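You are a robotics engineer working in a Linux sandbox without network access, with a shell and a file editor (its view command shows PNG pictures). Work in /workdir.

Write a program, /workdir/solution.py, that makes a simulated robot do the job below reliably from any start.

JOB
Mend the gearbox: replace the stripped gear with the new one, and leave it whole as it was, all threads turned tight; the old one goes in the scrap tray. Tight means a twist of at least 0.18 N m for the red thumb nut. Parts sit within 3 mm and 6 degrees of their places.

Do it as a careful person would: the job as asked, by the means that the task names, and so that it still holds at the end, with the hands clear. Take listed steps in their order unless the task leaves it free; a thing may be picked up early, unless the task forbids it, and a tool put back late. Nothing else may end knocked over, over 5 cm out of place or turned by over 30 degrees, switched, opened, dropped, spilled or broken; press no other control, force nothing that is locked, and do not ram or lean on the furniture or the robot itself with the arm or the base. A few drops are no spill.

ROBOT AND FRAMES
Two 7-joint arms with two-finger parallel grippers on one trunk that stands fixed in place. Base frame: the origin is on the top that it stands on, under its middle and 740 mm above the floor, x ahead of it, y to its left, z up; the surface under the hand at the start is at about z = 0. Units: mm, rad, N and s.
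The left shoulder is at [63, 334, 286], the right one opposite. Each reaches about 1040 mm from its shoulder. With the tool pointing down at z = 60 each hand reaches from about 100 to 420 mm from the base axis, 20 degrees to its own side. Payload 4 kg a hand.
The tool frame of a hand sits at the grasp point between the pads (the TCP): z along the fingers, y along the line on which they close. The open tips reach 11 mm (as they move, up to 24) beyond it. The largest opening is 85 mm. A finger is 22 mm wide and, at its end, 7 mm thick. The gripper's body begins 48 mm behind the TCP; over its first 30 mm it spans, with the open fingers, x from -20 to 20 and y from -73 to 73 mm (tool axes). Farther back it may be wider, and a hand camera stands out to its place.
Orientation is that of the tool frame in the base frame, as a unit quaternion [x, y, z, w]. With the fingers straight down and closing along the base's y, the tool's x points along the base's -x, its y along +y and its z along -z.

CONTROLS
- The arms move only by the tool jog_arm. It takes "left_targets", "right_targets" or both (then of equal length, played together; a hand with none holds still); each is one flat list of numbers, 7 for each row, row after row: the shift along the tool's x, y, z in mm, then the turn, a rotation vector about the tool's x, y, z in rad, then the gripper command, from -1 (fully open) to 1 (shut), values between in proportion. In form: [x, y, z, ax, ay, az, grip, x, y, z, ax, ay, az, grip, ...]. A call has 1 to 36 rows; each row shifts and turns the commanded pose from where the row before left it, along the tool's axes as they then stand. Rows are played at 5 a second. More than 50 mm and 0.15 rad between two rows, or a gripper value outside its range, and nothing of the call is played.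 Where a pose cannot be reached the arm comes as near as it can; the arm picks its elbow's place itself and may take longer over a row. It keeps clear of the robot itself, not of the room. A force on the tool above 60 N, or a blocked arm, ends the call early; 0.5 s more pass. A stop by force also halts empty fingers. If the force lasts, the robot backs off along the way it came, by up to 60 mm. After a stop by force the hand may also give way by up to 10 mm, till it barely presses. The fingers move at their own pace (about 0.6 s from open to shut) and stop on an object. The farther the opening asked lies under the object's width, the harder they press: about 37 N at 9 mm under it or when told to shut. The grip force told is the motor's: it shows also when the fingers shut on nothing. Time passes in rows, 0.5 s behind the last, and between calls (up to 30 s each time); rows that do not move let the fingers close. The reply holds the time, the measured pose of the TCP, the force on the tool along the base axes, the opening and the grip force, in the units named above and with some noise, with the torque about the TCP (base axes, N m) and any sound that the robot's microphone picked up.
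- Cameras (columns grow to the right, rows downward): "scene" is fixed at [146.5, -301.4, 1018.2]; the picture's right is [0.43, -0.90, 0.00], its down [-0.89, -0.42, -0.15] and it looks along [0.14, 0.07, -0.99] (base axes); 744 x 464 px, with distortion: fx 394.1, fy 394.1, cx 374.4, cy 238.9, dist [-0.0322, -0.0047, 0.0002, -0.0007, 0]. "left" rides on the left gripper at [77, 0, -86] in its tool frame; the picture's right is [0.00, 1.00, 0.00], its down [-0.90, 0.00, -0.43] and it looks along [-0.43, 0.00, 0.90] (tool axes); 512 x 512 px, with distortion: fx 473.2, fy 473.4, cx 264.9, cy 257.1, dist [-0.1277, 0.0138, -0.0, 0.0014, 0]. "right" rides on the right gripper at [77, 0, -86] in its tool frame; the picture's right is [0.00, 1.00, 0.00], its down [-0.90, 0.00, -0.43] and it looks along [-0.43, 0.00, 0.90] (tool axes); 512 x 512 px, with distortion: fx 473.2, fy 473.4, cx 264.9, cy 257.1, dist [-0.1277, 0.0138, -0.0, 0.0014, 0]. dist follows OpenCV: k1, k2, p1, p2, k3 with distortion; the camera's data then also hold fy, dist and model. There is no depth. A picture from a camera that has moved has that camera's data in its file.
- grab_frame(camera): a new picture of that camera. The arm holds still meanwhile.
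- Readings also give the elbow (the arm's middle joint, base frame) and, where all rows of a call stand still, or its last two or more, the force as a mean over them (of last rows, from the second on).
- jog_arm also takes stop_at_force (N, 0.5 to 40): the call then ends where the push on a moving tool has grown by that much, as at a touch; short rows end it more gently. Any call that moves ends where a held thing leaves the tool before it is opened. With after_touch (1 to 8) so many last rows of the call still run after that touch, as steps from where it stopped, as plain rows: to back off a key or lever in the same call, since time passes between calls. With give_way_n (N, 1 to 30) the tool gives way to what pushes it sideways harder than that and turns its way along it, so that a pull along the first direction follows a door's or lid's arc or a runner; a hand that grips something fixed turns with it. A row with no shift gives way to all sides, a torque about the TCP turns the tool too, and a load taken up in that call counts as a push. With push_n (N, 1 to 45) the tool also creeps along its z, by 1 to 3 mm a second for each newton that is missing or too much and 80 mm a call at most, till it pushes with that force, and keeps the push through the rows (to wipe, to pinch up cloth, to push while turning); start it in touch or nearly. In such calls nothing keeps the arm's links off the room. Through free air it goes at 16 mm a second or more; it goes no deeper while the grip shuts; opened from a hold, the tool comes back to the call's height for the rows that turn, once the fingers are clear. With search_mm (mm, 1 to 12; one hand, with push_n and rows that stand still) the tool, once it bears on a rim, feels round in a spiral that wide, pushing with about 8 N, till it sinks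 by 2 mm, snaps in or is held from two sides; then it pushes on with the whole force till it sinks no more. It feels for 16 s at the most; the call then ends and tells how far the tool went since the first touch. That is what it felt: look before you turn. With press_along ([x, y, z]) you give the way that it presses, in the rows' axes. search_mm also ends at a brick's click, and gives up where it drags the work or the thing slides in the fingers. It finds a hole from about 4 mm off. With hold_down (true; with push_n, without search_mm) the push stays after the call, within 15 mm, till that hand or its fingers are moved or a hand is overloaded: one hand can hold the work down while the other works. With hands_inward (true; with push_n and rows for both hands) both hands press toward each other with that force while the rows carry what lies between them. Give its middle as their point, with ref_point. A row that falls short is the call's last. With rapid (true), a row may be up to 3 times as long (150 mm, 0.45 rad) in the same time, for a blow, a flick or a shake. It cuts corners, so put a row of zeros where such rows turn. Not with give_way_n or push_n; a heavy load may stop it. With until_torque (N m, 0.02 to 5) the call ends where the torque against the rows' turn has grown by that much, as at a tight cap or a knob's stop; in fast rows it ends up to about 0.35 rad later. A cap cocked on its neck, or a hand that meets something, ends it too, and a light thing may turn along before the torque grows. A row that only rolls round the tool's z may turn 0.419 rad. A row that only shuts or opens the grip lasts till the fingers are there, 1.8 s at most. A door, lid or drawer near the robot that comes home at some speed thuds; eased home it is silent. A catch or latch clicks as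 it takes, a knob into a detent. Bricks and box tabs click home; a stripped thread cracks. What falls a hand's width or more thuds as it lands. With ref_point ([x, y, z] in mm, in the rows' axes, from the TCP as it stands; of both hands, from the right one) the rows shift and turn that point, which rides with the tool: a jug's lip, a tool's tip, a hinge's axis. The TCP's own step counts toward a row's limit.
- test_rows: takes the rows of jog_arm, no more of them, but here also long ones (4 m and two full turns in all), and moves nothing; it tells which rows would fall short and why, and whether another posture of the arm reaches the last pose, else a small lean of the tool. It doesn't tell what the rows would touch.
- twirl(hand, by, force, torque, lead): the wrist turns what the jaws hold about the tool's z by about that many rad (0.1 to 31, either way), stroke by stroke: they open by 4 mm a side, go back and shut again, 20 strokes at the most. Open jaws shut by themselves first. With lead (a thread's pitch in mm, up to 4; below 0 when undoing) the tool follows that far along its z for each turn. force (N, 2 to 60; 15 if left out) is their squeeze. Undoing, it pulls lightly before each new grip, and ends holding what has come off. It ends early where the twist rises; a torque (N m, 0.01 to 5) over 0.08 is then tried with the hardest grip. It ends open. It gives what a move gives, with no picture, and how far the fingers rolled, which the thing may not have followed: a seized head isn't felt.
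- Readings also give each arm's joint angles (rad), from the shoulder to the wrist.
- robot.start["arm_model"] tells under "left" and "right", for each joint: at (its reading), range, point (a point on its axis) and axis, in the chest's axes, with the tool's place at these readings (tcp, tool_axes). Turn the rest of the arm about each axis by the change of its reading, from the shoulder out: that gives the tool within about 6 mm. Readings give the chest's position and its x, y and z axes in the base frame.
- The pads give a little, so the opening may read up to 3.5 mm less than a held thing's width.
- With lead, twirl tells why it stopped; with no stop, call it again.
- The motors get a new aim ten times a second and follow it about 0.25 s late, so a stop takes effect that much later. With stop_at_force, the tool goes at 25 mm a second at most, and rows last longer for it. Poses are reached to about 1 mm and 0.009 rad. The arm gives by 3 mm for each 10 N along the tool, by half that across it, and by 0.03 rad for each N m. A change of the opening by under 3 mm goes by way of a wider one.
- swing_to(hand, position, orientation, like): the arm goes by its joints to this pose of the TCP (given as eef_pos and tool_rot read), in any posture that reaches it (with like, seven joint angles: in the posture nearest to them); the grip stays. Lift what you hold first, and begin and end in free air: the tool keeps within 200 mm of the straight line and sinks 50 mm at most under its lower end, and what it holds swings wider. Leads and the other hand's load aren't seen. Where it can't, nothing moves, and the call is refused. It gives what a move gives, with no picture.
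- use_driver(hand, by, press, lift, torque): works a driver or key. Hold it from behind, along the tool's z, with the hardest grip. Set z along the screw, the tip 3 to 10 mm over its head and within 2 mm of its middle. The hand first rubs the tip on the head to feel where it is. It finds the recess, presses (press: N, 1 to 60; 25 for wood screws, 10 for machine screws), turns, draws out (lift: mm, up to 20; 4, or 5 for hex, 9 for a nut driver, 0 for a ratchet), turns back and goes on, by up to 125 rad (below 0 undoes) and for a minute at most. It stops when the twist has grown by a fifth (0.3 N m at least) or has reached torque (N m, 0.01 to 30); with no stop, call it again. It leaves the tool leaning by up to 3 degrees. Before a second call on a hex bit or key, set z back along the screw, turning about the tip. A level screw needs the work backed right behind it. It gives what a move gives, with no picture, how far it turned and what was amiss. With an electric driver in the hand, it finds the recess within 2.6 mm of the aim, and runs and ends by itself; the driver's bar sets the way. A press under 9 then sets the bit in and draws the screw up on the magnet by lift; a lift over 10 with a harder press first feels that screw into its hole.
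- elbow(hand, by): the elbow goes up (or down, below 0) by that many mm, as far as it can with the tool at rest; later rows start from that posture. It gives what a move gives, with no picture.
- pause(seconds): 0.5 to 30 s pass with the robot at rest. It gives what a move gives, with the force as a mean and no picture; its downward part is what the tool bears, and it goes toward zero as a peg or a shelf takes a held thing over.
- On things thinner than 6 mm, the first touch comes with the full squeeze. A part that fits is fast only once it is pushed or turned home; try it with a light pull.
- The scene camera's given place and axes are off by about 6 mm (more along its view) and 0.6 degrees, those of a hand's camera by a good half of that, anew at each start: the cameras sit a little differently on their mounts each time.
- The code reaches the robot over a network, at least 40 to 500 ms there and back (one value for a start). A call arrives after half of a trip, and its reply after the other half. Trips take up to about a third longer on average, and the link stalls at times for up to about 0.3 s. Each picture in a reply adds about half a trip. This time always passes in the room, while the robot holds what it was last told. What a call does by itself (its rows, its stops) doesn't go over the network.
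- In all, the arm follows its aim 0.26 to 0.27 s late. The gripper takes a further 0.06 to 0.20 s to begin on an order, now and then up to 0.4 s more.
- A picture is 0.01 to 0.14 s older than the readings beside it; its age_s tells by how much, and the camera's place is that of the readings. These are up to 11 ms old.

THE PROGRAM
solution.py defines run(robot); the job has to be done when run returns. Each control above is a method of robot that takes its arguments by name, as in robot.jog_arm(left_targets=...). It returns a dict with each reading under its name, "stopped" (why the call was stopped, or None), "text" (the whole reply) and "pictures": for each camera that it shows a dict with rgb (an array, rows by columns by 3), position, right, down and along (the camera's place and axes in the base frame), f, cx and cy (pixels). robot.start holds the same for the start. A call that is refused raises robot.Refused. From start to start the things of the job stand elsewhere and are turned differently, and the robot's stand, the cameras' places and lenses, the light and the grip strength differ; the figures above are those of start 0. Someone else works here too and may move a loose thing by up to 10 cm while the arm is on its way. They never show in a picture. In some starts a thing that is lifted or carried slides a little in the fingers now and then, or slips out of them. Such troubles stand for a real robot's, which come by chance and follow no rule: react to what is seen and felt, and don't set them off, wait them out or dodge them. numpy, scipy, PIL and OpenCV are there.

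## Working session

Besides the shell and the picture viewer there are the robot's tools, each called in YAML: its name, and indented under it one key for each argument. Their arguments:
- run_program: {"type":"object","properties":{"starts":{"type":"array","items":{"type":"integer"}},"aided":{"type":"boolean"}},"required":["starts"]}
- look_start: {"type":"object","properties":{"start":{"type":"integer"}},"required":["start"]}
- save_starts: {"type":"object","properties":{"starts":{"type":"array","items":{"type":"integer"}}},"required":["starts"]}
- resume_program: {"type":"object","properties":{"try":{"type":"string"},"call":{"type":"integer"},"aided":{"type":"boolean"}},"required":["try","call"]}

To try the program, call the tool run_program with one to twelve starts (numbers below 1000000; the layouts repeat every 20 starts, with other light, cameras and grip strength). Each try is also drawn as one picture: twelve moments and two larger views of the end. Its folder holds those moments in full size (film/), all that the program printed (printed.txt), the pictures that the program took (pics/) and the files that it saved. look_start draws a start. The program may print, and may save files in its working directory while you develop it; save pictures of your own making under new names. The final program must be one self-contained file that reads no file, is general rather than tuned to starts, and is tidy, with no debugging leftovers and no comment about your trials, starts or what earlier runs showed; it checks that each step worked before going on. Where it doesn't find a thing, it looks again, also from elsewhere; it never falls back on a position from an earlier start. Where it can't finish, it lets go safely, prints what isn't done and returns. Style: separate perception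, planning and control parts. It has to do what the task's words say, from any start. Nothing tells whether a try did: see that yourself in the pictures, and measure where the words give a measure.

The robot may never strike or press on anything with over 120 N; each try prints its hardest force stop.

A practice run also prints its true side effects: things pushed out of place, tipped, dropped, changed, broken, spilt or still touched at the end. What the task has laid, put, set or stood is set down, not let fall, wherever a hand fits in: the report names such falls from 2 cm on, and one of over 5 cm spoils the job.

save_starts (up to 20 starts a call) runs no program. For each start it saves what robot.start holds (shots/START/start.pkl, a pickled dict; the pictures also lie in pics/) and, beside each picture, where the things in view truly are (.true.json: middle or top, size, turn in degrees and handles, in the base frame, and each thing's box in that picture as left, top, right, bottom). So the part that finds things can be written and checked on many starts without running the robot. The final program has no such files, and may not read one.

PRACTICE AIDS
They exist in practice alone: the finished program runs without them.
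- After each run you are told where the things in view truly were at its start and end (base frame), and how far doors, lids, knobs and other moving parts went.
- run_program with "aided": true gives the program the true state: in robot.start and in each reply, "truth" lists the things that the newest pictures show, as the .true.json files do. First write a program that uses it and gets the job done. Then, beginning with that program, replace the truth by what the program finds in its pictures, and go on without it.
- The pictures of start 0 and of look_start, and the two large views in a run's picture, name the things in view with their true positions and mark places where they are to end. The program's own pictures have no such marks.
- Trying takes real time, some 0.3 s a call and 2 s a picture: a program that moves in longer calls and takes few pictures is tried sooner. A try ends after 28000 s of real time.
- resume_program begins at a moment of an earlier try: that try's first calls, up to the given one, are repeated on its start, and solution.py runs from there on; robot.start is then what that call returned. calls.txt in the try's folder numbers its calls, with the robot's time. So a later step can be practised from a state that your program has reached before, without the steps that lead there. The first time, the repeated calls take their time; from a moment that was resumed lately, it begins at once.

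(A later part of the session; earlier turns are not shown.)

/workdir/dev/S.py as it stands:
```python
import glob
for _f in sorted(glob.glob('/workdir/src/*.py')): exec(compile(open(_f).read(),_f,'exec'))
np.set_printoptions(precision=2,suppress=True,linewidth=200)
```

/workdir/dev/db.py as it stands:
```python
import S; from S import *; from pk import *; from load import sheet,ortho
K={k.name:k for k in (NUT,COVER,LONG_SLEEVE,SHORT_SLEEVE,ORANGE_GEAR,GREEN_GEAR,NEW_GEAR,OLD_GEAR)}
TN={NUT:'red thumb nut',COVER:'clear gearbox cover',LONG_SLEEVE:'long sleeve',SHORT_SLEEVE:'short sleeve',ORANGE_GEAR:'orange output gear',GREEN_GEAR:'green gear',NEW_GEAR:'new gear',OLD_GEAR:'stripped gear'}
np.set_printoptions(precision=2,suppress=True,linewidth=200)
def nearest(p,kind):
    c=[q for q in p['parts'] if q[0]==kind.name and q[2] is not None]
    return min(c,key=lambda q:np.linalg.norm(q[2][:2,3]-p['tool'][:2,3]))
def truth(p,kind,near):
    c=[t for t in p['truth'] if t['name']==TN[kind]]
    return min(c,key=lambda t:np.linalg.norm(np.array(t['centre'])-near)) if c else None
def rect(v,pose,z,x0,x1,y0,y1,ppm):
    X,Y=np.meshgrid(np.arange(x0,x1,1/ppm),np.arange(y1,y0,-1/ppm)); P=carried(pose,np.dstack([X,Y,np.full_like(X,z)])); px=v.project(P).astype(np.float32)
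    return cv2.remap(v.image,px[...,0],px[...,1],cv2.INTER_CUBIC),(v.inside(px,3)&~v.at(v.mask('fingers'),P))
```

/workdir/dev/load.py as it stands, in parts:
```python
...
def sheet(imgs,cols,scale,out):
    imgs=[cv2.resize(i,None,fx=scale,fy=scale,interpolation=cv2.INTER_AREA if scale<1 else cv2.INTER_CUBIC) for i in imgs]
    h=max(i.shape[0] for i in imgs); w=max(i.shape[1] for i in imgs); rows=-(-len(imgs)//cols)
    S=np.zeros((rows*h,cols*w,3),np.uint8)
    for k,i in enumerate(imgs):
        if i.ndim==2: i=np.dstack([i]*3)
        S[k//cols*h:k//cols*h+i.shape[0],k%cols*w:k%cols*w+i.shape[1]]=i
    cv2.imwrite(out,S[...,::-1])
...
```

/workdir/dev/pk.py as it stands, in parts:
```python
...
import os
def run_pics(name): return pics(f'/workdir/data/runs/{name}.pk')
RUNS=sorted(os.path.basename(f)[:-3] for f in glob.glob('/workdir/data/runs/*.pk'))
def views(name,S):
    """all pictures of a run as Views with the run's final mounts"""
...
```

run_program:
  starts: [2,6,9,17,7,10,0,1,12,18]
  aided: true

```text
start 2: the program ran to its end; ended at 982 s after 505 calls; force stops 0; side effects: none; picture: runs/020_start2/film.png
truly, at the start (base frame, mm): new gear middle [279.0, 278.0, 10.0], turned -8.0 degrees; green gear middle [215.0, 42.0, 42.0], turned -90.0 degrees; orange output gear middle [215.0, 4.0, 64.0], turned -90.0 degrees; long sleeve middle [215.0, 79.0, 54.0], turned -90.0 degrees; short sleeve middle [215.0, 42.0, 59.0], turned -90.0 degrees; clear gearbox cover middle [215.0, 48.0, 82.0], turned -90.0 degrees; red thumb nut middle [183.0, 140.0, 81.0], turned -90.0 degrees; red thumb nut middle [247.0, 140.0, 81.0], turned -90.0 degrees; red thumb nut middle [215.0, -44.0, 81.0], turned -90.0 degrees; stripped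 gear middle [217.0, 79.0, 31.0], turned -90.0 degrees; scrap tray top [230.0, -230.0, 4.0], turned -90.0 degrees; leaflet middle [531.0, 77.0, 133.0], turned -99.0 degrees; scrap tray middle [230.0, -230.0, 18.0], turned -90.0 degrees
truly, at the end (base frame, mm): new gear middle [271.0, 279.0, 10.0], turned 1.0 degrees; green gear middle [368.0, 250.0, 10.0], turned -60.0 degrees; orange output gear middle [393.0, 141.0, 21.0], turned -30.0 degrees; short sleeve middle [316.0, 94.0, 7.0], turned -120.0 degrees; clear gearbox cover middle [406.0, -271.0, 15.0], turned -89.0 degrees; red thumb nut middle [200.0, 225.0, 9.0], turned 8.0 degrees; red thumb nut middle [346.0, 29.0, 9.0], turned 67.0 degrees; red thumb nut middle [213.0, -77.0, 9.0], turned 137.0 degrees; stripped gear middle [145.0, 58.0, 12.0], turned -41.0 degrees; scrap tray top [230.0, -230.0, 4.0], turned -90.0 degrees; scrap tray middle [230.0, -230.0, 18.0], turned -90.0 degrees; leaflet middle [531.0, 77.0, 133.0], turned -99.0 degrees; small stock bin middle [300.0, 635.0, 35.0], turned -90.0 degrees

start 6: the program ran to its end; ended at 1025 s after 512 calls; force stops 0; side effects: none; picture: runs/020_start6/film.png
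truly, at the start (base frame, mm): new gear middle [313.0, -72.0, 10.0], turned 116.0 degrees; green gear middle [228.0, -136.0, 42.0], turned -45.0 degrees; orange output gear middle [255.0, -163.0, 64.0], turned -45.0 degrees; long sleeve middle [203.0, -111.0, 54.0], turned -45.0 degrees; short sleeve middle [228.0, -136.0, 59.0], turned -45.0 degrees; clear gearbox cover middle [224.0, -132.0, 82.0], turned -45.0 degrees; red thumb nut middle [136.0, -90.0, 81.0], turned -45.0 degrees; red thumb nut middle [182.0, -45.0, 81.0], turned -45.0 degrees; red thumb nut middle [289.0, -197.0, 81.0], turned -45.0 degrees; stripped gear middle [204.0, -109.0, 31.0], turned -45.0 degrees; scrap tray top [431.0, -318.0, 4.0], turned -45.0 degrees; leaflet middle [521.0, -6.0, 133.0], turned -35.0 degrees; scrap tray middle [431.0, -318.0, 18.0], turned -45.0 degrees
truly, at the end (base frame, mm): new gear middle [162.0, 95.0, 10.0], turned -150.0 degrees; green gear middle [276.0, 247.0, 10.0], turned 7.0 degrees; orange output gear middle [273.0, 138.0, 21.0], turned 31.0 degrees; long sleeve middle [309.0, -74.0, 13.0], turned -90.0 degrees; short sleeve middle [246.0, 7.0, 7.0], turned -30.0 degrees; clear gearbox cover middle [252.0, -332.0, 15.0], turned -30.0 degrees; red thumb nut middle [152.0, -231.0, 9.0], turned -61.0 degrees; red thumb nut middle [417.0, -159.0, 9.0], turned 82.0 degrees; red thumb nut middle [292.0, -342.0, 14.0], turned -90.0 degrees; stripped gear middle [-3.0, -169.0, 10.0], turned 3.0 degrees; scrap tray top [431.0, -318.0, 4.0], turned -45.0 degrees; scrap tray middle [431.0, -318.0, 18.0], turned -45.0 degrees; small stock bin middle [697.0, -484.0, 35.0], turned -45.0 degrees

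start 9: the program ran to its end; ended at 985 s after 493 calls; force stops 0; side effects: none; picture: runs/020_start9/film.png
truly, at the start (base frame, mm): new gear middle [237.0, 310.0, 10.0], turned 72.0 degrees; green gear middle [215.0, 42.0, 42.0], turned -90.0 degrees; orange output gear middle [215.0, 4.0, 64.0], turned -90.0 degrees; long sleeve middle [215.0, 79.0, 54.0], turned -90.0 degrees; short sleeve middle [215.0, 42.0, 59.0], turned -90.0 degrees; clear gearbox cover middle [215.0, 48.0, 82.0], turned -90.0 degrees; red thumb nut middle [183.0, 140.0, 81.0], turned -90.0 degrees; red thumb nut middle [247.0, 140.0, 81.0], turned -90.0 degrees; red thumb nut middle [215.0, -44.0, 81.0], turned -90.0 degrees; stripped gear middle [217.0, 79.0, 31.0], turned -90.0 degrees; scrap tray top [148.0, -116.0, 4.0], turned 172.0 degrees; leaflet middle [464.0, 127.0, 133.0], turned -85.0 degrees; small stock bin middle [300.0, 635.0, 35.0], turned -90.0 degrees; scrap tray middle [148.0, -116.0, 18.0], turned 172.0 degrees
truly, at the end (base frame, mm): new gear middle [234.0, 287.0, 10.0], turned 60.0 degrees; green gear middle [500.0, -453.0, 10.0], turned 180.0 degrees; orange output gear middle [313.0, -283.0, 21.0], turned -150.0 degrees; long sleeve middle [253.0, 68.0, 25.0], turned 135.0 degrees; short sleeve middle [176.0, 222.0, 7.0], turned -120.0 degrees; clear gearbox cover middle [463.0, -241.0, 15.0], turned -90.0 degrees; red thumb nut middle [296.0, -135.0, 9.0], turned -23.0 degrees; red thumb nut middle [369.0, -207.0, 9.0], turned -51.0 degrees; red thumb nut middle [64.0, 253.0, 9.0], turned 114.0 degrees; stripped gear middle [264.0, 105.0, 33.0], turned 14.0 degrees; scrap tray top [148.0, -116.0, 4.0], turned 172.0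 degrees; leaflet middle [464.0, 127.0, 133.0], turned -85.0 degrees; scrap tray middle [148.0, -116.0, 18.0], turned 172.0 degrees; small stock bin middle [300.0, 635.0, 35.0], turned -90.0 degrees

start 17: the program ran to its end; ended at 944 s after 512 calls; force stops 0; side effects: none; picture: runs/020_start17/film.png
truly, at the start (base frame, mm): new gear middle [176.0, 239.0, 10.0], turned -150.0 degrees; green gear middle [215.0, 42.0, 42.0], turned -90.0 degrees; orange output gear middle [215.0, 4.0, 64.0], turned -90.0 degrees; long sleeve middle [215.0, 79.0, 54.0], turned -90.0 degrees; short sleeve middle [215.0, 42.0, 59.0], turned -90.0 degrees; clear gearbox cover middle [215.0, 48.0, 82.0], turned -90.0 degrees; red thumb nut middle [183.0, 140.0, 81.0], turned -90.0 degrees; red thumb nut middle [247.0, 140.0, 81.0], turned -90.0 degrees; red thumb nut middle [215.0, -44.0, 81.0], turned -90.0 degrees; stripped gear middle [217.0, 79.0, 31.0], turned -90.0 degrees; scrap tray top [230.0, -230.0, 4.0], turned -90.0 degrees; leaflet middle [533.0, 70.0, 133.0], turned -71.0 degrees; scrap tray middle [230.0, -230.0, 18.0], turned -90.0 degrees
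truly, at the end (base frame, mm): new gear middle [250.0, 256.0, 10.0], turned -150.0 degrees; green gear middle [484.0, -273.0, 10.0], turned -148.0 degrees; orange output gear middle [336.0, -232.0, 21.0], turned -151.0 degrees; long sleeve middle [365.0, -149.0, 13.0], turned -150.0 degrees; short sleeve middle [174.0, 223.0, 7.0], turned -120.0 degrees; clear gearbox cover middle [52.0, 60.0, 15.0], turned -84.0 degrees; red thumb nut middle [345.0, -113.0, 9.0], turned -55.0 degrees; red thumb nut middle [347.0, 34.0, 9.0], turned -25.0 degrees; red thumb nut middle [326.0, -43.0, 9.0], turned 8.0 degrees; stripped gear middle [388.0, -331.0, 10.0], turned -145.0 degrees; scrap tray top [230.0, -230.0, 4.0], turned -90.0 degrees; small stock bin middle [300.0, -535.0, 35.0], turned -90.0 degrees; scrap tray middle [230.0, -230.0, 18.0], turned -90.0 degrees; small stock bin middle [300.0, 635.0, 35.0], turned -90.0 degrees; leaflet middle [533.0, 70.0, 133.0], turned -71.0 degrees

start 7: the program ran to its end; ended at 605 s after 314 calls; force stops 0; side effects: none; picture: runs/020_start7/film.png
truly, at the start (base frame, mm): new gear middle [70.0, 178.0, 10.0], turned -120.0 degrees; green gear middle [215.0, 42.0, 42.0], turned -90.0 degrees; orange output gear middle [215.0, 4.0, 64.0], turned -90.0 degrees; long sleeve middle [215.0, 79.0, 54.0], turned -90.0 degrees; short sleeve middle [215.0, 42.0, 59.0], turned -90.0 degrees; clear gearbox cover middle [215.0, 48.0, 82.0], turned -90.0 degrees; red thumb nut middle [183.0, 140.0, 81.0], turned -90.0 degrees; red thumb nut middle [247.0, 140.0, 81.0], turned -90.0 degrees; red thumb nut middle [215.0, -44.0, 81.0], turned -90.0 degrees; stripped gear middle [217.0, 79.0, 31.0],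 turned -90.0 degrees; scrap tray top [230.0, -230.0, 4.0], turned -90.0 degrees; leaflet middle [475.0, 82.0, 133.0], turned -70.0 degrees; scrap tray middle [230.0, -230.0, 18.0], turned -90.0 degrees
truly, at the end (base frame, mm): new gear middle [173.0, 227.0, 10.0], turned -90.0 degrees; green gear middle [215.0, 42.0, 42.0], turned -90.0 degrees; orange output gear middle [215.0, 4.0, 64.0], turned -90.0 degrees; long sleeve middle [215.0, 79.0, 54.0], turned -90.0 degrees; short sleeve middle [215.0, 42.0, 59.0], turned -90.0 degrees; clear gearbox cover middle [220.0, 62.0, 97.0], turned -90.0 degrees; red thumb nut middle [320.0, -112.0, 9.0], turned 9.0 degrees; red thumb nut middle [367.0, -208.0, 9.0], turned -50.0 degrees; red thumb nut middle [318.0, -333.0, 9.0], turned -47.0 degrees; stripped gear middle [217.0, 79.0, 31.0], turned -90.0 degrees; scrap tray top [230.0, -230.0, 4.0], turned -90.0 degrees; small stock bin middle [300.0, 635.0, 35.0], turned -90.0 degrees

start 10: the program ran to its end; ended at 249 s after 150 calls; force stops 0; side effects: none; picture: runs/020_start10/film.png
truly, at the start (base frame, mm): new gear middle [50.0, 137.0, 10.0], turned 31.0 degrees; green gear middle [165.0, 92.0, 42.0], turned -90.0 degrees; orange output gear middle [165.0, 54.0, 64.0], turned -90.0 degrees; long sleeve middle [165.0, 129.0, 54.0], turned -90.0 degrees; short sleeve middle [165.0, 92.0, 59.0], turned -90.0 degrees; clear gearbox cover middle [165.0, 98.0, 82.0], turned -90.0 degrees; red thumb nut middle [133.0, 190.0, 81.0], turned -90.0 degrees; red thumb nut middle [197.0, 190.0, 81.0], turned -90.0 degrees; red thumb nut middle [165.0, 6.0, 81.0], turned -90.0 degrees; stripped gear middle [167.0, 129.0, 31.0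], turned -90.0 degrees; scrap tray top [180.0, -180.0, 4.0], turned -90.0 degrees; leaflet middle [407.0, 218.0, 133.0], turned -84.0 degrees; scrap tray middle [180.0, -180.0, 18.0], turned -90.0 degrees; small stock bin middle [250.0, 685.0, 35.0], turned -90.0 degrees
truly, at the end (base frame, mm): new gear middle [323.0, -79.0, 10.0], turned -39.0 degrees; green gear middle [165.0, 92.0, 42.0], turned -90.0 degrees; orange output gear middle [165.0, 54.0, 64.0], turned -90.0 degrees; long sleeve middle [165.0, 129.0, 54.0], turned -90.0 degrees; short sleeve middle [165.0, 92.0, 59.0], turned -90.0 degrees; clear gearbox cover middle [165.0, 98.0, 82.0], turned -90.0 degrees; red thumb nut middle [294.0, 142.0, 9.0], turned 167.0 degrees; red thumb nut middle [197.0, 190.0, 81.0], turned -90.0 degrees; red thumb nut middle [165.0, 6.0, 81.0], turned -90.0 degrees; stripped gear middle [167.0, 129.0, 31.0], turned -90.0 degrees; scrap tray top [180.0, -180.0, 4.0], turned -90.0 degrees; scrap tray middle [180.0, -180.0, 18.0], turned -90.0 degrees; leaflet middle [407.0, 218.0, 133.0], turned -84.0 degrees; small stock bin middle [250.0, 685.0, 35.0], turned -90.0 degrees

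start 0: the program ran to its end; ended at 592 s after 278 calls; force stops 0; side effects: none; picture: runs/020_start0/film.png
truly, at the start (base frame, mm): new gear middle [122.0, -245.0, 10.0], turned -51.0 degrees; green gear middle [264.0, -172.0, 42.0], turned -45.0 degrees; orange output gear middle [291.0, -199.0, 64.0], turned -45.0 degrees; long sleeve middle [238.0, -146.0, 54.0], turned -45.0 degrees; clear gearbox cover middle [260.0, -168.0, 82.0], turned -45.0 degrees; red thumb nut middle [172.0, -125.0, 81.0], turned -45.0 degrees; red thumb nut middle [217.0, -80.0, 81.0], turned -45.0 degrees; red thumb nut middle [325.0, -233.0, 81.0], turned -45.0 degrees; stripped gear middle [239.0, -144.0, 31.0], turned -45.0 degrees; scrap tray top [467.0, -353.0, 4.0], turned -45.0 degrees; leaflet middle [603.0, 1.0, 133.0], turned -40.0 degrees; scrap tray middle [467.0, -353.0, 18.0], turned -45.0 degrees; small stock bin middle [732.0, -520.0, 35.0], turned -45.0 degrees
truly, at the end (base frame, mm): new gear middle [207.0, 76.0, 10.0], turned -121.0 degrees; green gear middle [264.0, -172.0, 42.0], turned -45.0 degrees; orange output gear middle [291.0, -199.0, 64.0], turned -45.0 degrees; long sleeve middle [238.0, -146.0, 54.0], turned -45.0 degrees; short sleeve middle [264.0, -172.0, 59.0], turned -45.0 degrees; clear gearbox cover middle [260.0, -168.0, 82.0], turned -45.0 degrees; red thumb nut middle [367.0, -88.0, 9.0], turned 51.0 degrees; red thumb nut middle [175.0, -15.0, 9.0], turned 42.0 degrees; red thumb nut middle [207.0, -253.0, 9.0], turned 99.0 degrees; stripped gear middle [239.0, -144.0, 31.0], turned -45.0 degrees; scrap tray top [467.0, -353.0, 4.0], turned -45.0 degrees; scrap tray middle [467.0, -353.0, 18.0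], turned -45.0 degrees

start 1: the program ran to its end; ended at 394 s after 198 calls; force stops 0; side effects: none; picture: runs/020_start1/film.png
truly, at the start (base frame, mm): new gear middle [233.0, 85.0, 10.0], turned -177.0 degrees; green gear middle [215.0, -258.0, 42.0], turned -90.0 degrees; orange output gear middle [215.0, -296.0, 64.0], turned -90.0 degrees; long sleeve middle [215.0, -221.0, 54.0], turned -90.0 degrees; short sleeve middle [215.0, -258.0, 59.0], turned -90.0 degrees; clear gearbox cover middle [215.0, -252.0, 82.0], turned -90.0 degrees; red thumb nut middle [183.0, -160.0, 81.0], turned -90.0 degrees; red thumb nut middle [247.0, -160.0, 81.0], turned -90.0 degrees; red thumb nut middle [215.0, -344.0, 81.0], turned -90.0 degrees; stripped gear middle [217.0, -221.0, 31.0], turned -90.0 degrees; scrap tray top [230.0, -530.0, 4.0], turned -90.0 degrees; leaflet middle [584.0, -142.0, 133.0], turned -71.0 degrees; scrap tray middle [230.0, -530.0, 18.0], turned -90.0 degrees; small stock bin middle [300.0, -835.0, 35.0], turned -90.0 degrees
truly, at the end (base frame, mm): new gear middle [196.0, -9.0, 10.0], turned -172.0 degrees; green gear middle [215.0, -258.0, 42.0], turned -90.0 degrees; orange output gear middle [215.0, -296.0, 64.0], turned -90.0 degrees; long sleeve middle [215.0, -221.0, 54.0], turned -90.0 degrees; short sleeve middle [215.0, -258.0, 59.0], turned -90.0 degrees; clear gearbox cover middle [215.0, -252.0, 82.0], turned -90.0 degrees; red thumb nut middle [295.0, -64.0, 9.0], turned 10.0 degrees; red thumb nut middle [374.0, -269.0, 13.0], turned 14.0 degrees; red thumb nut middle [215.0, -344.0, 81.0], turned -90.0 degrees; stripped gear middle [217.0, -221.0, 31.0], turned -90.0 degrees;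 scrap tray top [230.0, -530.0, 4.0], turned -90.0 degrees; leaflet middle [584.0, -142.0, 133.0], turned -71.0 degrees; scrap tray middle [230.0, -530.0, 18.0], turned -90.0 degrees; small stock bin middle [300.0, -835.0, 35.0], turned -90.0 degrees

start 12: the program ran to its end; ended at 848 s after 482 calls; force stops 0; side effects: none; picture: runs/020_start12/film.png
truly, at the start (base frame, mm): new gear middle [296.0, 251.0, 10.0], turned 142.0 degrees; green gear middle [215.0, 42.0, 42.0], turned -90.0 degrees; orange output gear middle [215.0, 4.0, 64.0], turned -90.0 degrees; long sleeve middle [215.0, 79.0, 54.0], turned -90.0 degrees; short sleeve middle [215.0, 42.0, 59.0], turned -90.0 degrees; clear gearbox cover middle [215.0, 48.0, 82.0], turned -90.0 degrees; red thumb nut middle [183.0, 140.0, 81.0], turned -90.0 degrees; red thumb nut middle [247.0, 140.0, 81.0], turned -90.0 degrees; red thumb nut middle [215.0, -44.0, 81.0], turned -90.0 degrees; stripped gear middle [217.0, 79.0, 31.0], turned -90.0 degrees; scrap tray top [230.0, -230.0, 4.0], turned -90.0 degrees; leaflet middle [528.0, 96.0, 133.0], turned -74.0 degrees; scrap tray middle [230.0, -230.0, 18.0], turned -90.0 degrees
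truly, at the end (base frame, mm): new gear middle [281.0, 245.0, 10.0], turned 150.0 degrees; green gear middle [249.0, 320.0, 10.0], turned -120.0 degrees; long sleeve middle [144.0, 114.0, 7.0], turned 17.0 degrees; short sleeve middle [503.0, -335.0, 7.0], turned -114.0 degrees; clear gearbox cover middle [390.0, -234.0, 15.0], turned -121.0 degrees; red thumb nut middle [346.0, -113.0, 9.0], turned -54.0 degrees; red thumb nut middle [362.0, 23.0, 9.0], turned -23.0 degrees; red thumb nut middle [176.0, 224.0, 9.0], turned 6.0 degrees; stripped gear middle [377.0, 100.0, 10.0], turned -4.0 degrees; scrap tray top [230.0, -230.0, 4.0], turned -90.0 degrees; leaflet middle [528.0, 96.0, 133.0], turned -74.0 degrees; small stock bin middle [300.0, 635.0, 35.0], turned -90.0 degrees; scrap tray middle [230.0, -230.0, 18.0], turned -90.0 degrees

start 18: the program ran to its end; ended at 588 s after 314 calls; force stops 0; side effects: none; picture: runs/020_start18/film.png
truly, at the start (base frame, mm): new gear middle [257.0, 279.0, 10.0], turned -176.0 degrees; green gear middle [215.0, 42.0, 42.0], turned -90.0 degrees; orange output gear middle [215.0, 4.0, 64.0], turned -90.0 degrees; long sleeve middle [215.0, 79.0, 54.0], turned -90.0 degrees; short sleeve middle [215.0, 42.0, 59.0], turned -90.0 degrees; clear gearbox cover middle [215.0, 48.0, 82.0], turned -90.0 degrees; red thumb nut middle [183.0, 140.0, 81.0], turned -90.0 degrees; red thumb nut middle [247.0, 140.0, 81.0], turned -90.0 degrees; red thumb nut middle [215.0, -44.0, 81.0], turned -90.0 degrees; stripped gear middle [217.0, 79.0, 31.0], turned -90.0 degrees; scrap tray top [230.0, -230.0, 4.0], turned -90.0 degrees; leaflet middle [598.0, 60.0, 133.0], turned -84.0 degrees; scrap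 tray middle [230.0, -230.0, 18.0], turned -90.0 degrees
truly, at the end (base frame, mm): new gear middle [355.0, 63.0, 10.0], turned 151.0 degrees; green gear middle [215.0, 42.0, 42.0], turned -90.0 degrees; orange output gear middle [215.0, 3.0, 64.0], turned -90.0 degrees; long sleeve middle [215.0, 79.0, 54.0], turned -90.0 degrees; short sleeve middle [215.0, 42.0, 59.0], turned -90.0 degrees; clear gearbox cover middle [216.0, 65.0, 97.0], turned -90.0 degrees; red thumb nut middle [224.0, 224.0, 9.0], turned 9.0 degrees; red thumb nut middle [369.0, -87.0, 9.0], turned -19.0 degrees; red thumb nut middle [307.0, 189.0, 9.0], turned 16.0 degrees; stripped gear middle [217.0, 79.0, 31.0], turned -90.0 degrees; scrap tray top [230.0, -230.0, 4.0], turned -90.0 degrees; small stock bin middle [300.0, 635.0, 35.0], turned -90.0 degrees
```

```bash
cd /workdir; mkdir -p data/drops; for d in runs/020_*; do n=$(basename $d); cp $d/pics.pk data/drops/$n.pk; cp $d/log.txt data/drops/$n.txt; done; cd data/drops; grep "DROP " *.txt | sed 's/020_start//; s/.txt: *[0-9.]* #[0-9]* DROP//; s/\.0//g; s/ 0\. \]/]/' | cut -c1-150; grep -h -B1 -i "Retry\|Stuck\|Error" *.txt | grep RAISED | cut -c1-200 | head -20
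```

```text
0 new gear lean from [228.4  52.1  ] ([207, 76, 10], 0, -121, [56, 56, 20]) in box [-209.   134.7    9.3]
0 thumb nut fly from [ 152.6 -261.2   ] None in box None
1 new gear lean from [223.8 -38.5  ] ([196, -9, 10], 0, -172, [56, 56, 20]) in box [-243.4  -18.3   10. ]
12 new gear fly from [223.3 243.1  ] ([281, 245, 10], 0, 150, [56, 56, 20]) in box [-196.    66.1   10. ]
12 thumb nut lean from [175.6 223.4  ] ([176, 224, 9], 0, 6, [26, 26, 18]) in box [-175.   -38.9    9. ]
12 cover fly from [ 429.8 -276.8   ] ([390, -234, 15], 0, -121, [212, 92, 29]) in box [283.  175.1  15. ]
12 long sleeve seat from [210.2  67.9  ] ([209, 69, 54], 0, -90, [15, 15, 25]) in box [-20.   -5.9  54. ]
12 short sleeve seat from [215.2  30.7  ] ([215, 27, 59], 5, -89, [15, 15, 14]) in box [22.   0.1 59. ]
12 orange gear fly from [ 504.6 -346.1   ] ([477, -309, 21], 0, 172, [56, 56, 42]) in box [358.  262.1  21. ]
12 green gear fly from [250.4 366.9  ] ([249, 320, 10], 0, -120, [52, 52, 20]) in box [-271.    34.1   10. ]
12 stripped gear seat from [229.7  77.   ] ([377, 100, 10], 0, -4, [56, 52, 20]) in box [-51.  162.1  10. ]
17 new gear lean from [247.2 247.8  ] ([250, 256, 10], 0, -150, [56, 56, 20]) in box [-206.9   34.2    9.7]
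17 thumb nut fly from [392.3 -40.2  ] ([326, -43, 9], 0, 8, [26, 26, 18]) in box [ 92.1 110.1   8.7]
17 cover seat from [199.8  60.3  ] ([109, 28, 23], 11, -81, [212, 92, 29]) in box [  21.  -106.9   22.7]
17 long sleeve fly from [ 403.1 -203.6   ] ([365, -149, 13], 0, -150, [15, 15, 25]) in box [198.1 149.1  12.7]
17 short sleeve lean from [175.2 223.2  ] ([174, 223, 7], 0, -120, [15, 15, 14]) in box [-174.   -41.8    6.7]
17 orange gear fly from [ 406.6 -276.1   ] ([336, -232, 21], 0, -151, [56, 56, 42]) in box [281.1 120.1  20.7]
17 green gear lean from [ 464.1 -279.7   ] ([484, -273, 10], 0, -148, [52, 52, 20]) in box [322.1 268.1   9.7]
17 stripped gear lean from [ 391.  -328.3   ] ([388, -331, 10], 0, -145, [56, 52, 20]) in box [380.1 172.1   9.7]
18 new gear fly from [379.2  12.2  ] ([355, 63, 10], 0, 151, [56, 56, 20]) in box [-15.  138.8  10.1]
18 thumb nut fly from [330.5 245.6  ] ([307, 189, 9], 0, 16, [26, 26, 18]) in box [-140.9   90.7    9.1]
18 cover seat from [216.6  75.6  ] ([216, 65, 97], 3, -90, [212, 92, 29]) in box [-16.8  -0.2  97.1]
2 new gear fly from [230.6 229.3  ] ([271, 279, 10], 0, 1, [56, 56, 20]) in box [-230.8   57.     9.6]
2 thumb nut lean from [ 321.1 -114.1   ] ([213, -77, 9], 180, 137, [26, 26, 18]) in box [125.2  -1.3   8.6]
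2 cover fly from [ 431.5 -299.3   ] ([406, -271, 15], 0, -89, [212, 92, 29]) in box [319.4 191.5  14.6]
2 long sleeve lean from [ 321.5 -112.5   ] ([322, -113, 13], 0, -120, [15, 15, 25]) in box [161.3 107.6  12.6]
2 short sleeve fly from [365.1 114.7  ] ([316, 94, 7], 0, -120, [15, 15, 14]) in box [-45.7 101.8   6.6]
2 orange gear lean from [368.3 175.5  ] ([393, 141, 21], 0, -30, [56, 56, 42]) in box [-92.6 178.9  20.6]
2 green gear lean from [368.4 247.8  ] ([368, 250, 10], 0, -60, [52, 52, 20]) in box [-201.7  154.     9.6]
2 stripped gear seat from [213.8  69.   ] ([145, 58, 12], 170, -41, [56, 52, 20]) in box [ -9.9 -69.2  11.6]
6 new gear lean from [177.5  80.2  ] ([162, 95, 10], 0, -150, [56, 56, 20]) in box [-204.9  116.8   10.2]
6 thumb nut seat from [ 289.  -199.2   ] ([289, -197, 86], 0, 161, [26, 26, 18]) in box [91.3 -0.1 86.2]
6 cover fly from [ 249.5 -364.1   ] ([252, -332, 15], 0, -30, [212, 92, 29]) in box [ 160.5 -121.8   15.2]
6 long sleeve fly from [366.1 -54.5  ] ([309, -74, 13], 0, -90, [15, 15, 25]) in box [ 18.5 101.1  13.2]
6 short sleeve fly from [251.1  80.5  ] ([246, 7, 7], 0, -30, [15, 15, 14]) in box [-83.3 113.8   7.2]
6 orange gear fly from [276.4 199.   ] ([273, 138, 21], 0, 31, [56, 56, 42]) in box [-156.8  225.6   21.2]
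6 green gear lean from [297.3 247.1  ] ([276, 247, 10], 0, 7, [52, 52, 20]) in box [-231.7  304.9   10.2]
6 stripped gear lean from [  55.1 -184.3   ] ([-3, -169, 10], 0, 3, [56, 52, 20]) in box [-135.1 -186.6   10.2]
7 new gear fly from [222.6 259.9  ] ([173, 227, 10], 0, -90, [56, 56, 20]) in box [-179.1  -43.4    9.7]
7 thumb nut lean from [ 392.8 -304.    ] ([318, -333, 9], 180, -47, [26, 26, 18]) in box [380.9 101.4   8.7]
7 cover seat from [223.5  72.7  ] ([220, 62, 97], 3, -90, [212, 92, 29]) in box [-14.1   3.6  96.7]
9 new gear lean from [223.1 247.5  ] ([234, 287, 10], 0, 60, [56, 56, 20]) in box [-238.7   19.7    9.8]
9 thumb nut lean from [151.7 224.1  ] ([64, 253, 9], 180, 114, [26, 26, 18]) in box [-204.6 -150.3    8.8]
9 cover fly from [ 502.1 -276.3   ] ([463, -241, 15], 0, -90, [212, 92, 29]) in box [289.3 248.8  14.8]
9 long sleeve seat from [219.  89.   0.] ([259, 87, 27], 81, 97, [15, 15, 25]) in box [-38.7  44.7  26.8]
9 short sleeve lean from [176.4 223.3  ] ([176, 222, 7], 0, -120, [15, 15, 14]) in box [-173.7  -38.3    6.8]
9 orange gear fly from [ 324.3 -328.2   ] ([313, -283, 21], 0, -150, [56, 56, 42]) in box [331.3  98.8  20.8]
9 green gear lean from [ 483.8 -449.9   ] ([500, -453, 10], 0, 180, [52, 52, 20]) in box [501.2 285.9   9.8]
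9 stripped gear seat from [219.1  84.6  ] ([264, 105, 33], 180, 14, [56, 52, 20]) in box [-56.7  49.7  32.8]
 574.3 #278     grasp left cover . RAISED Retry('the left hand has no way to the cover')
 394.1 #198 set_down left . table RAISED Retry('the left arm was stopped on its way: stopped in row 21 (left hand): the held thing left the tool; the commanded pose is now the measured one')
 248.5 #150 set_down right . table RAISED Retry('the right arm was stopped on its way: stopped in row 16 (right hand): the held thing left the tool; the commanded pose is now the measured one'
 577.0 #304 grasp right long sleeve [] RAISED Retry('the right hand has no way to the long sleeve')
 579.8 #306 grasp right short sleeve [] RAISED Retry('the right hand has no way to the short sleeve')
 581.8 #308 grasp right orange gear [] RAISED Retry('the right hand has no way to the orange gear')
 583.7 #310 grasp right green gear [] RAISED Retry('the right hand has no way to the green gear')
 585.5 #312 grasp right stripped gear [] RAISED Retry('the right hand has no way to the stripped gear')
 594.5 #304 grasp right long sleeve [] RAISED Retry('the right hand has no way to the long sleeve')
 596.9 #306 grasp right short sleeve [] RAISED Retry('the right hand has no way to the short sleeve')
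 598.9 #308 grasp right orange gear [] RAISED Retry('the right hand has no way to the orange gear')
 600.9 #310 grasp right green gear [] RAISED Retry('the right hand has no way to the green gear')
 602.8 #312 grasp right stripped gear [] RAISED Retry('the right hand has no way to the stripped gear')
```

```bash
cd /workdir/dev; sed -i "s#def run_pics(name): return pics(f'/workdir/data/runs/{name}.pk')#def run_pics(name): return pics(glob.glob(f'/workdir/data/*/{name}.pk')[0])#" pk.py; cat > v5.py <<'E'
from db import *
ims=[]
for run,name in (('9','long sleeve'),('9','stripped gear'),('2','stripped gear'),('2','thumb nut'),('17','cover'),('18','cover'),('12','long sleeve'),('12','short sleeve')):
    P=[p for p in views('020_start'+run,S) if p['tag'].startswith('/drop:'+name) and 'near' in p['tag']]
    for p in P[::2][:2]:
        im=np.clip(p['view'].image*1.25,0,255).astype(np.uint8).copy(); cv2.putText(im,run+' '+name,(4,20),0,0.7,(255,255,0),2); ims.append(im)
sheet(ims,4,0.8,'a.png')
E
python3 v5.py; tail -n 22 ../data/drops/020_start0.txt | grep -v "^  File\|^    \|^$" | cut -c1-200
```

```text
 574.3 #267    test_rows: left hand would fall short: row 1, 2 (row 1: the arm would meet the other arm; short by 121.0 mm and 0.0 rad; another posture of the arm reaches the l
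 574.3 #268    test_rows: left hand would fall short: row 1, 2 (row 1: the arm would meet the other arm; short by 146.0 mm and 0.0 rad; another posture of the arm reaches the l
 574.3 #269    test_rows: left hand would fall short: row 1, 2 (row 1: the arm would meet the other arm; short by 121.0 mm and 0.0 rad; another posture of the arm reaches the l
 574.3 #270    test_rows: left hand would fall short: row 1, 2 (row 1: the arm would meet the other arm; short by 146.0 mm and 0.0 rad; another posture of the arm reaches the l
 574.3 #271    test_rows: left hand would fall short: row 1 (row 1: the arm would meet the other arm; short by 121.0 mm and 0.0 rad; another posture of the arm reaches the last
 574.3 #272    test_rows: left hand would fall short: row 1, 2 (row 1: the arm would meet the other arm; short by 146.0 mm and 0.0 rad; another posture of the arm reaches the l
 574.3 #273    test_rows: left hand would fall short: row 1, 2 (row 1: the arm would meet the other arm; short by 121.0 mm and 0.0 rad; another posture of the arm reaches the l
 574.3 #274    test_rows: left hand would fall short: row 1, 2 (row 1: the arm would meet the other arm; short by 146.0 mm and 0.0 rad; another posture of the arm reaches the l
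 574.3 #275    test_rows: left hand would fall short: row 1, 2 (row 1: the arm would meet the other arm; short by 121.0 mm and 0.0 rad; another posture of the arm reaches the l
 574.3 #276    test_rows: left hand would fall short: row 1, 2 (row 1: the arm would meet the other arm; short by 146.0 mm and 0.0 rad; another posture of the arm reaches the l
 574.3 #277    test_rows: left hand would fall short: row 1, 2 (row 1: the arm would meet the other arm; short by 121.0 mm and 0.0 rad; another posture of the arm reaches the l
 574.3 #278    test_rows: left hand would fall short: row 1, 2 (row 1: the arm would meet the other arm; short by 146.0 mm and 0.0 rad; another posture of the arm reaches the l
 574.3 #278     grasp left cover . RAISED Retry('the left hand has no way to the cover')
 574.3 #278 nd,part,sorted(job.leans_for(hand,part,part.pose))))
<run_path>.Retry: the left hand has no way to the cover
```

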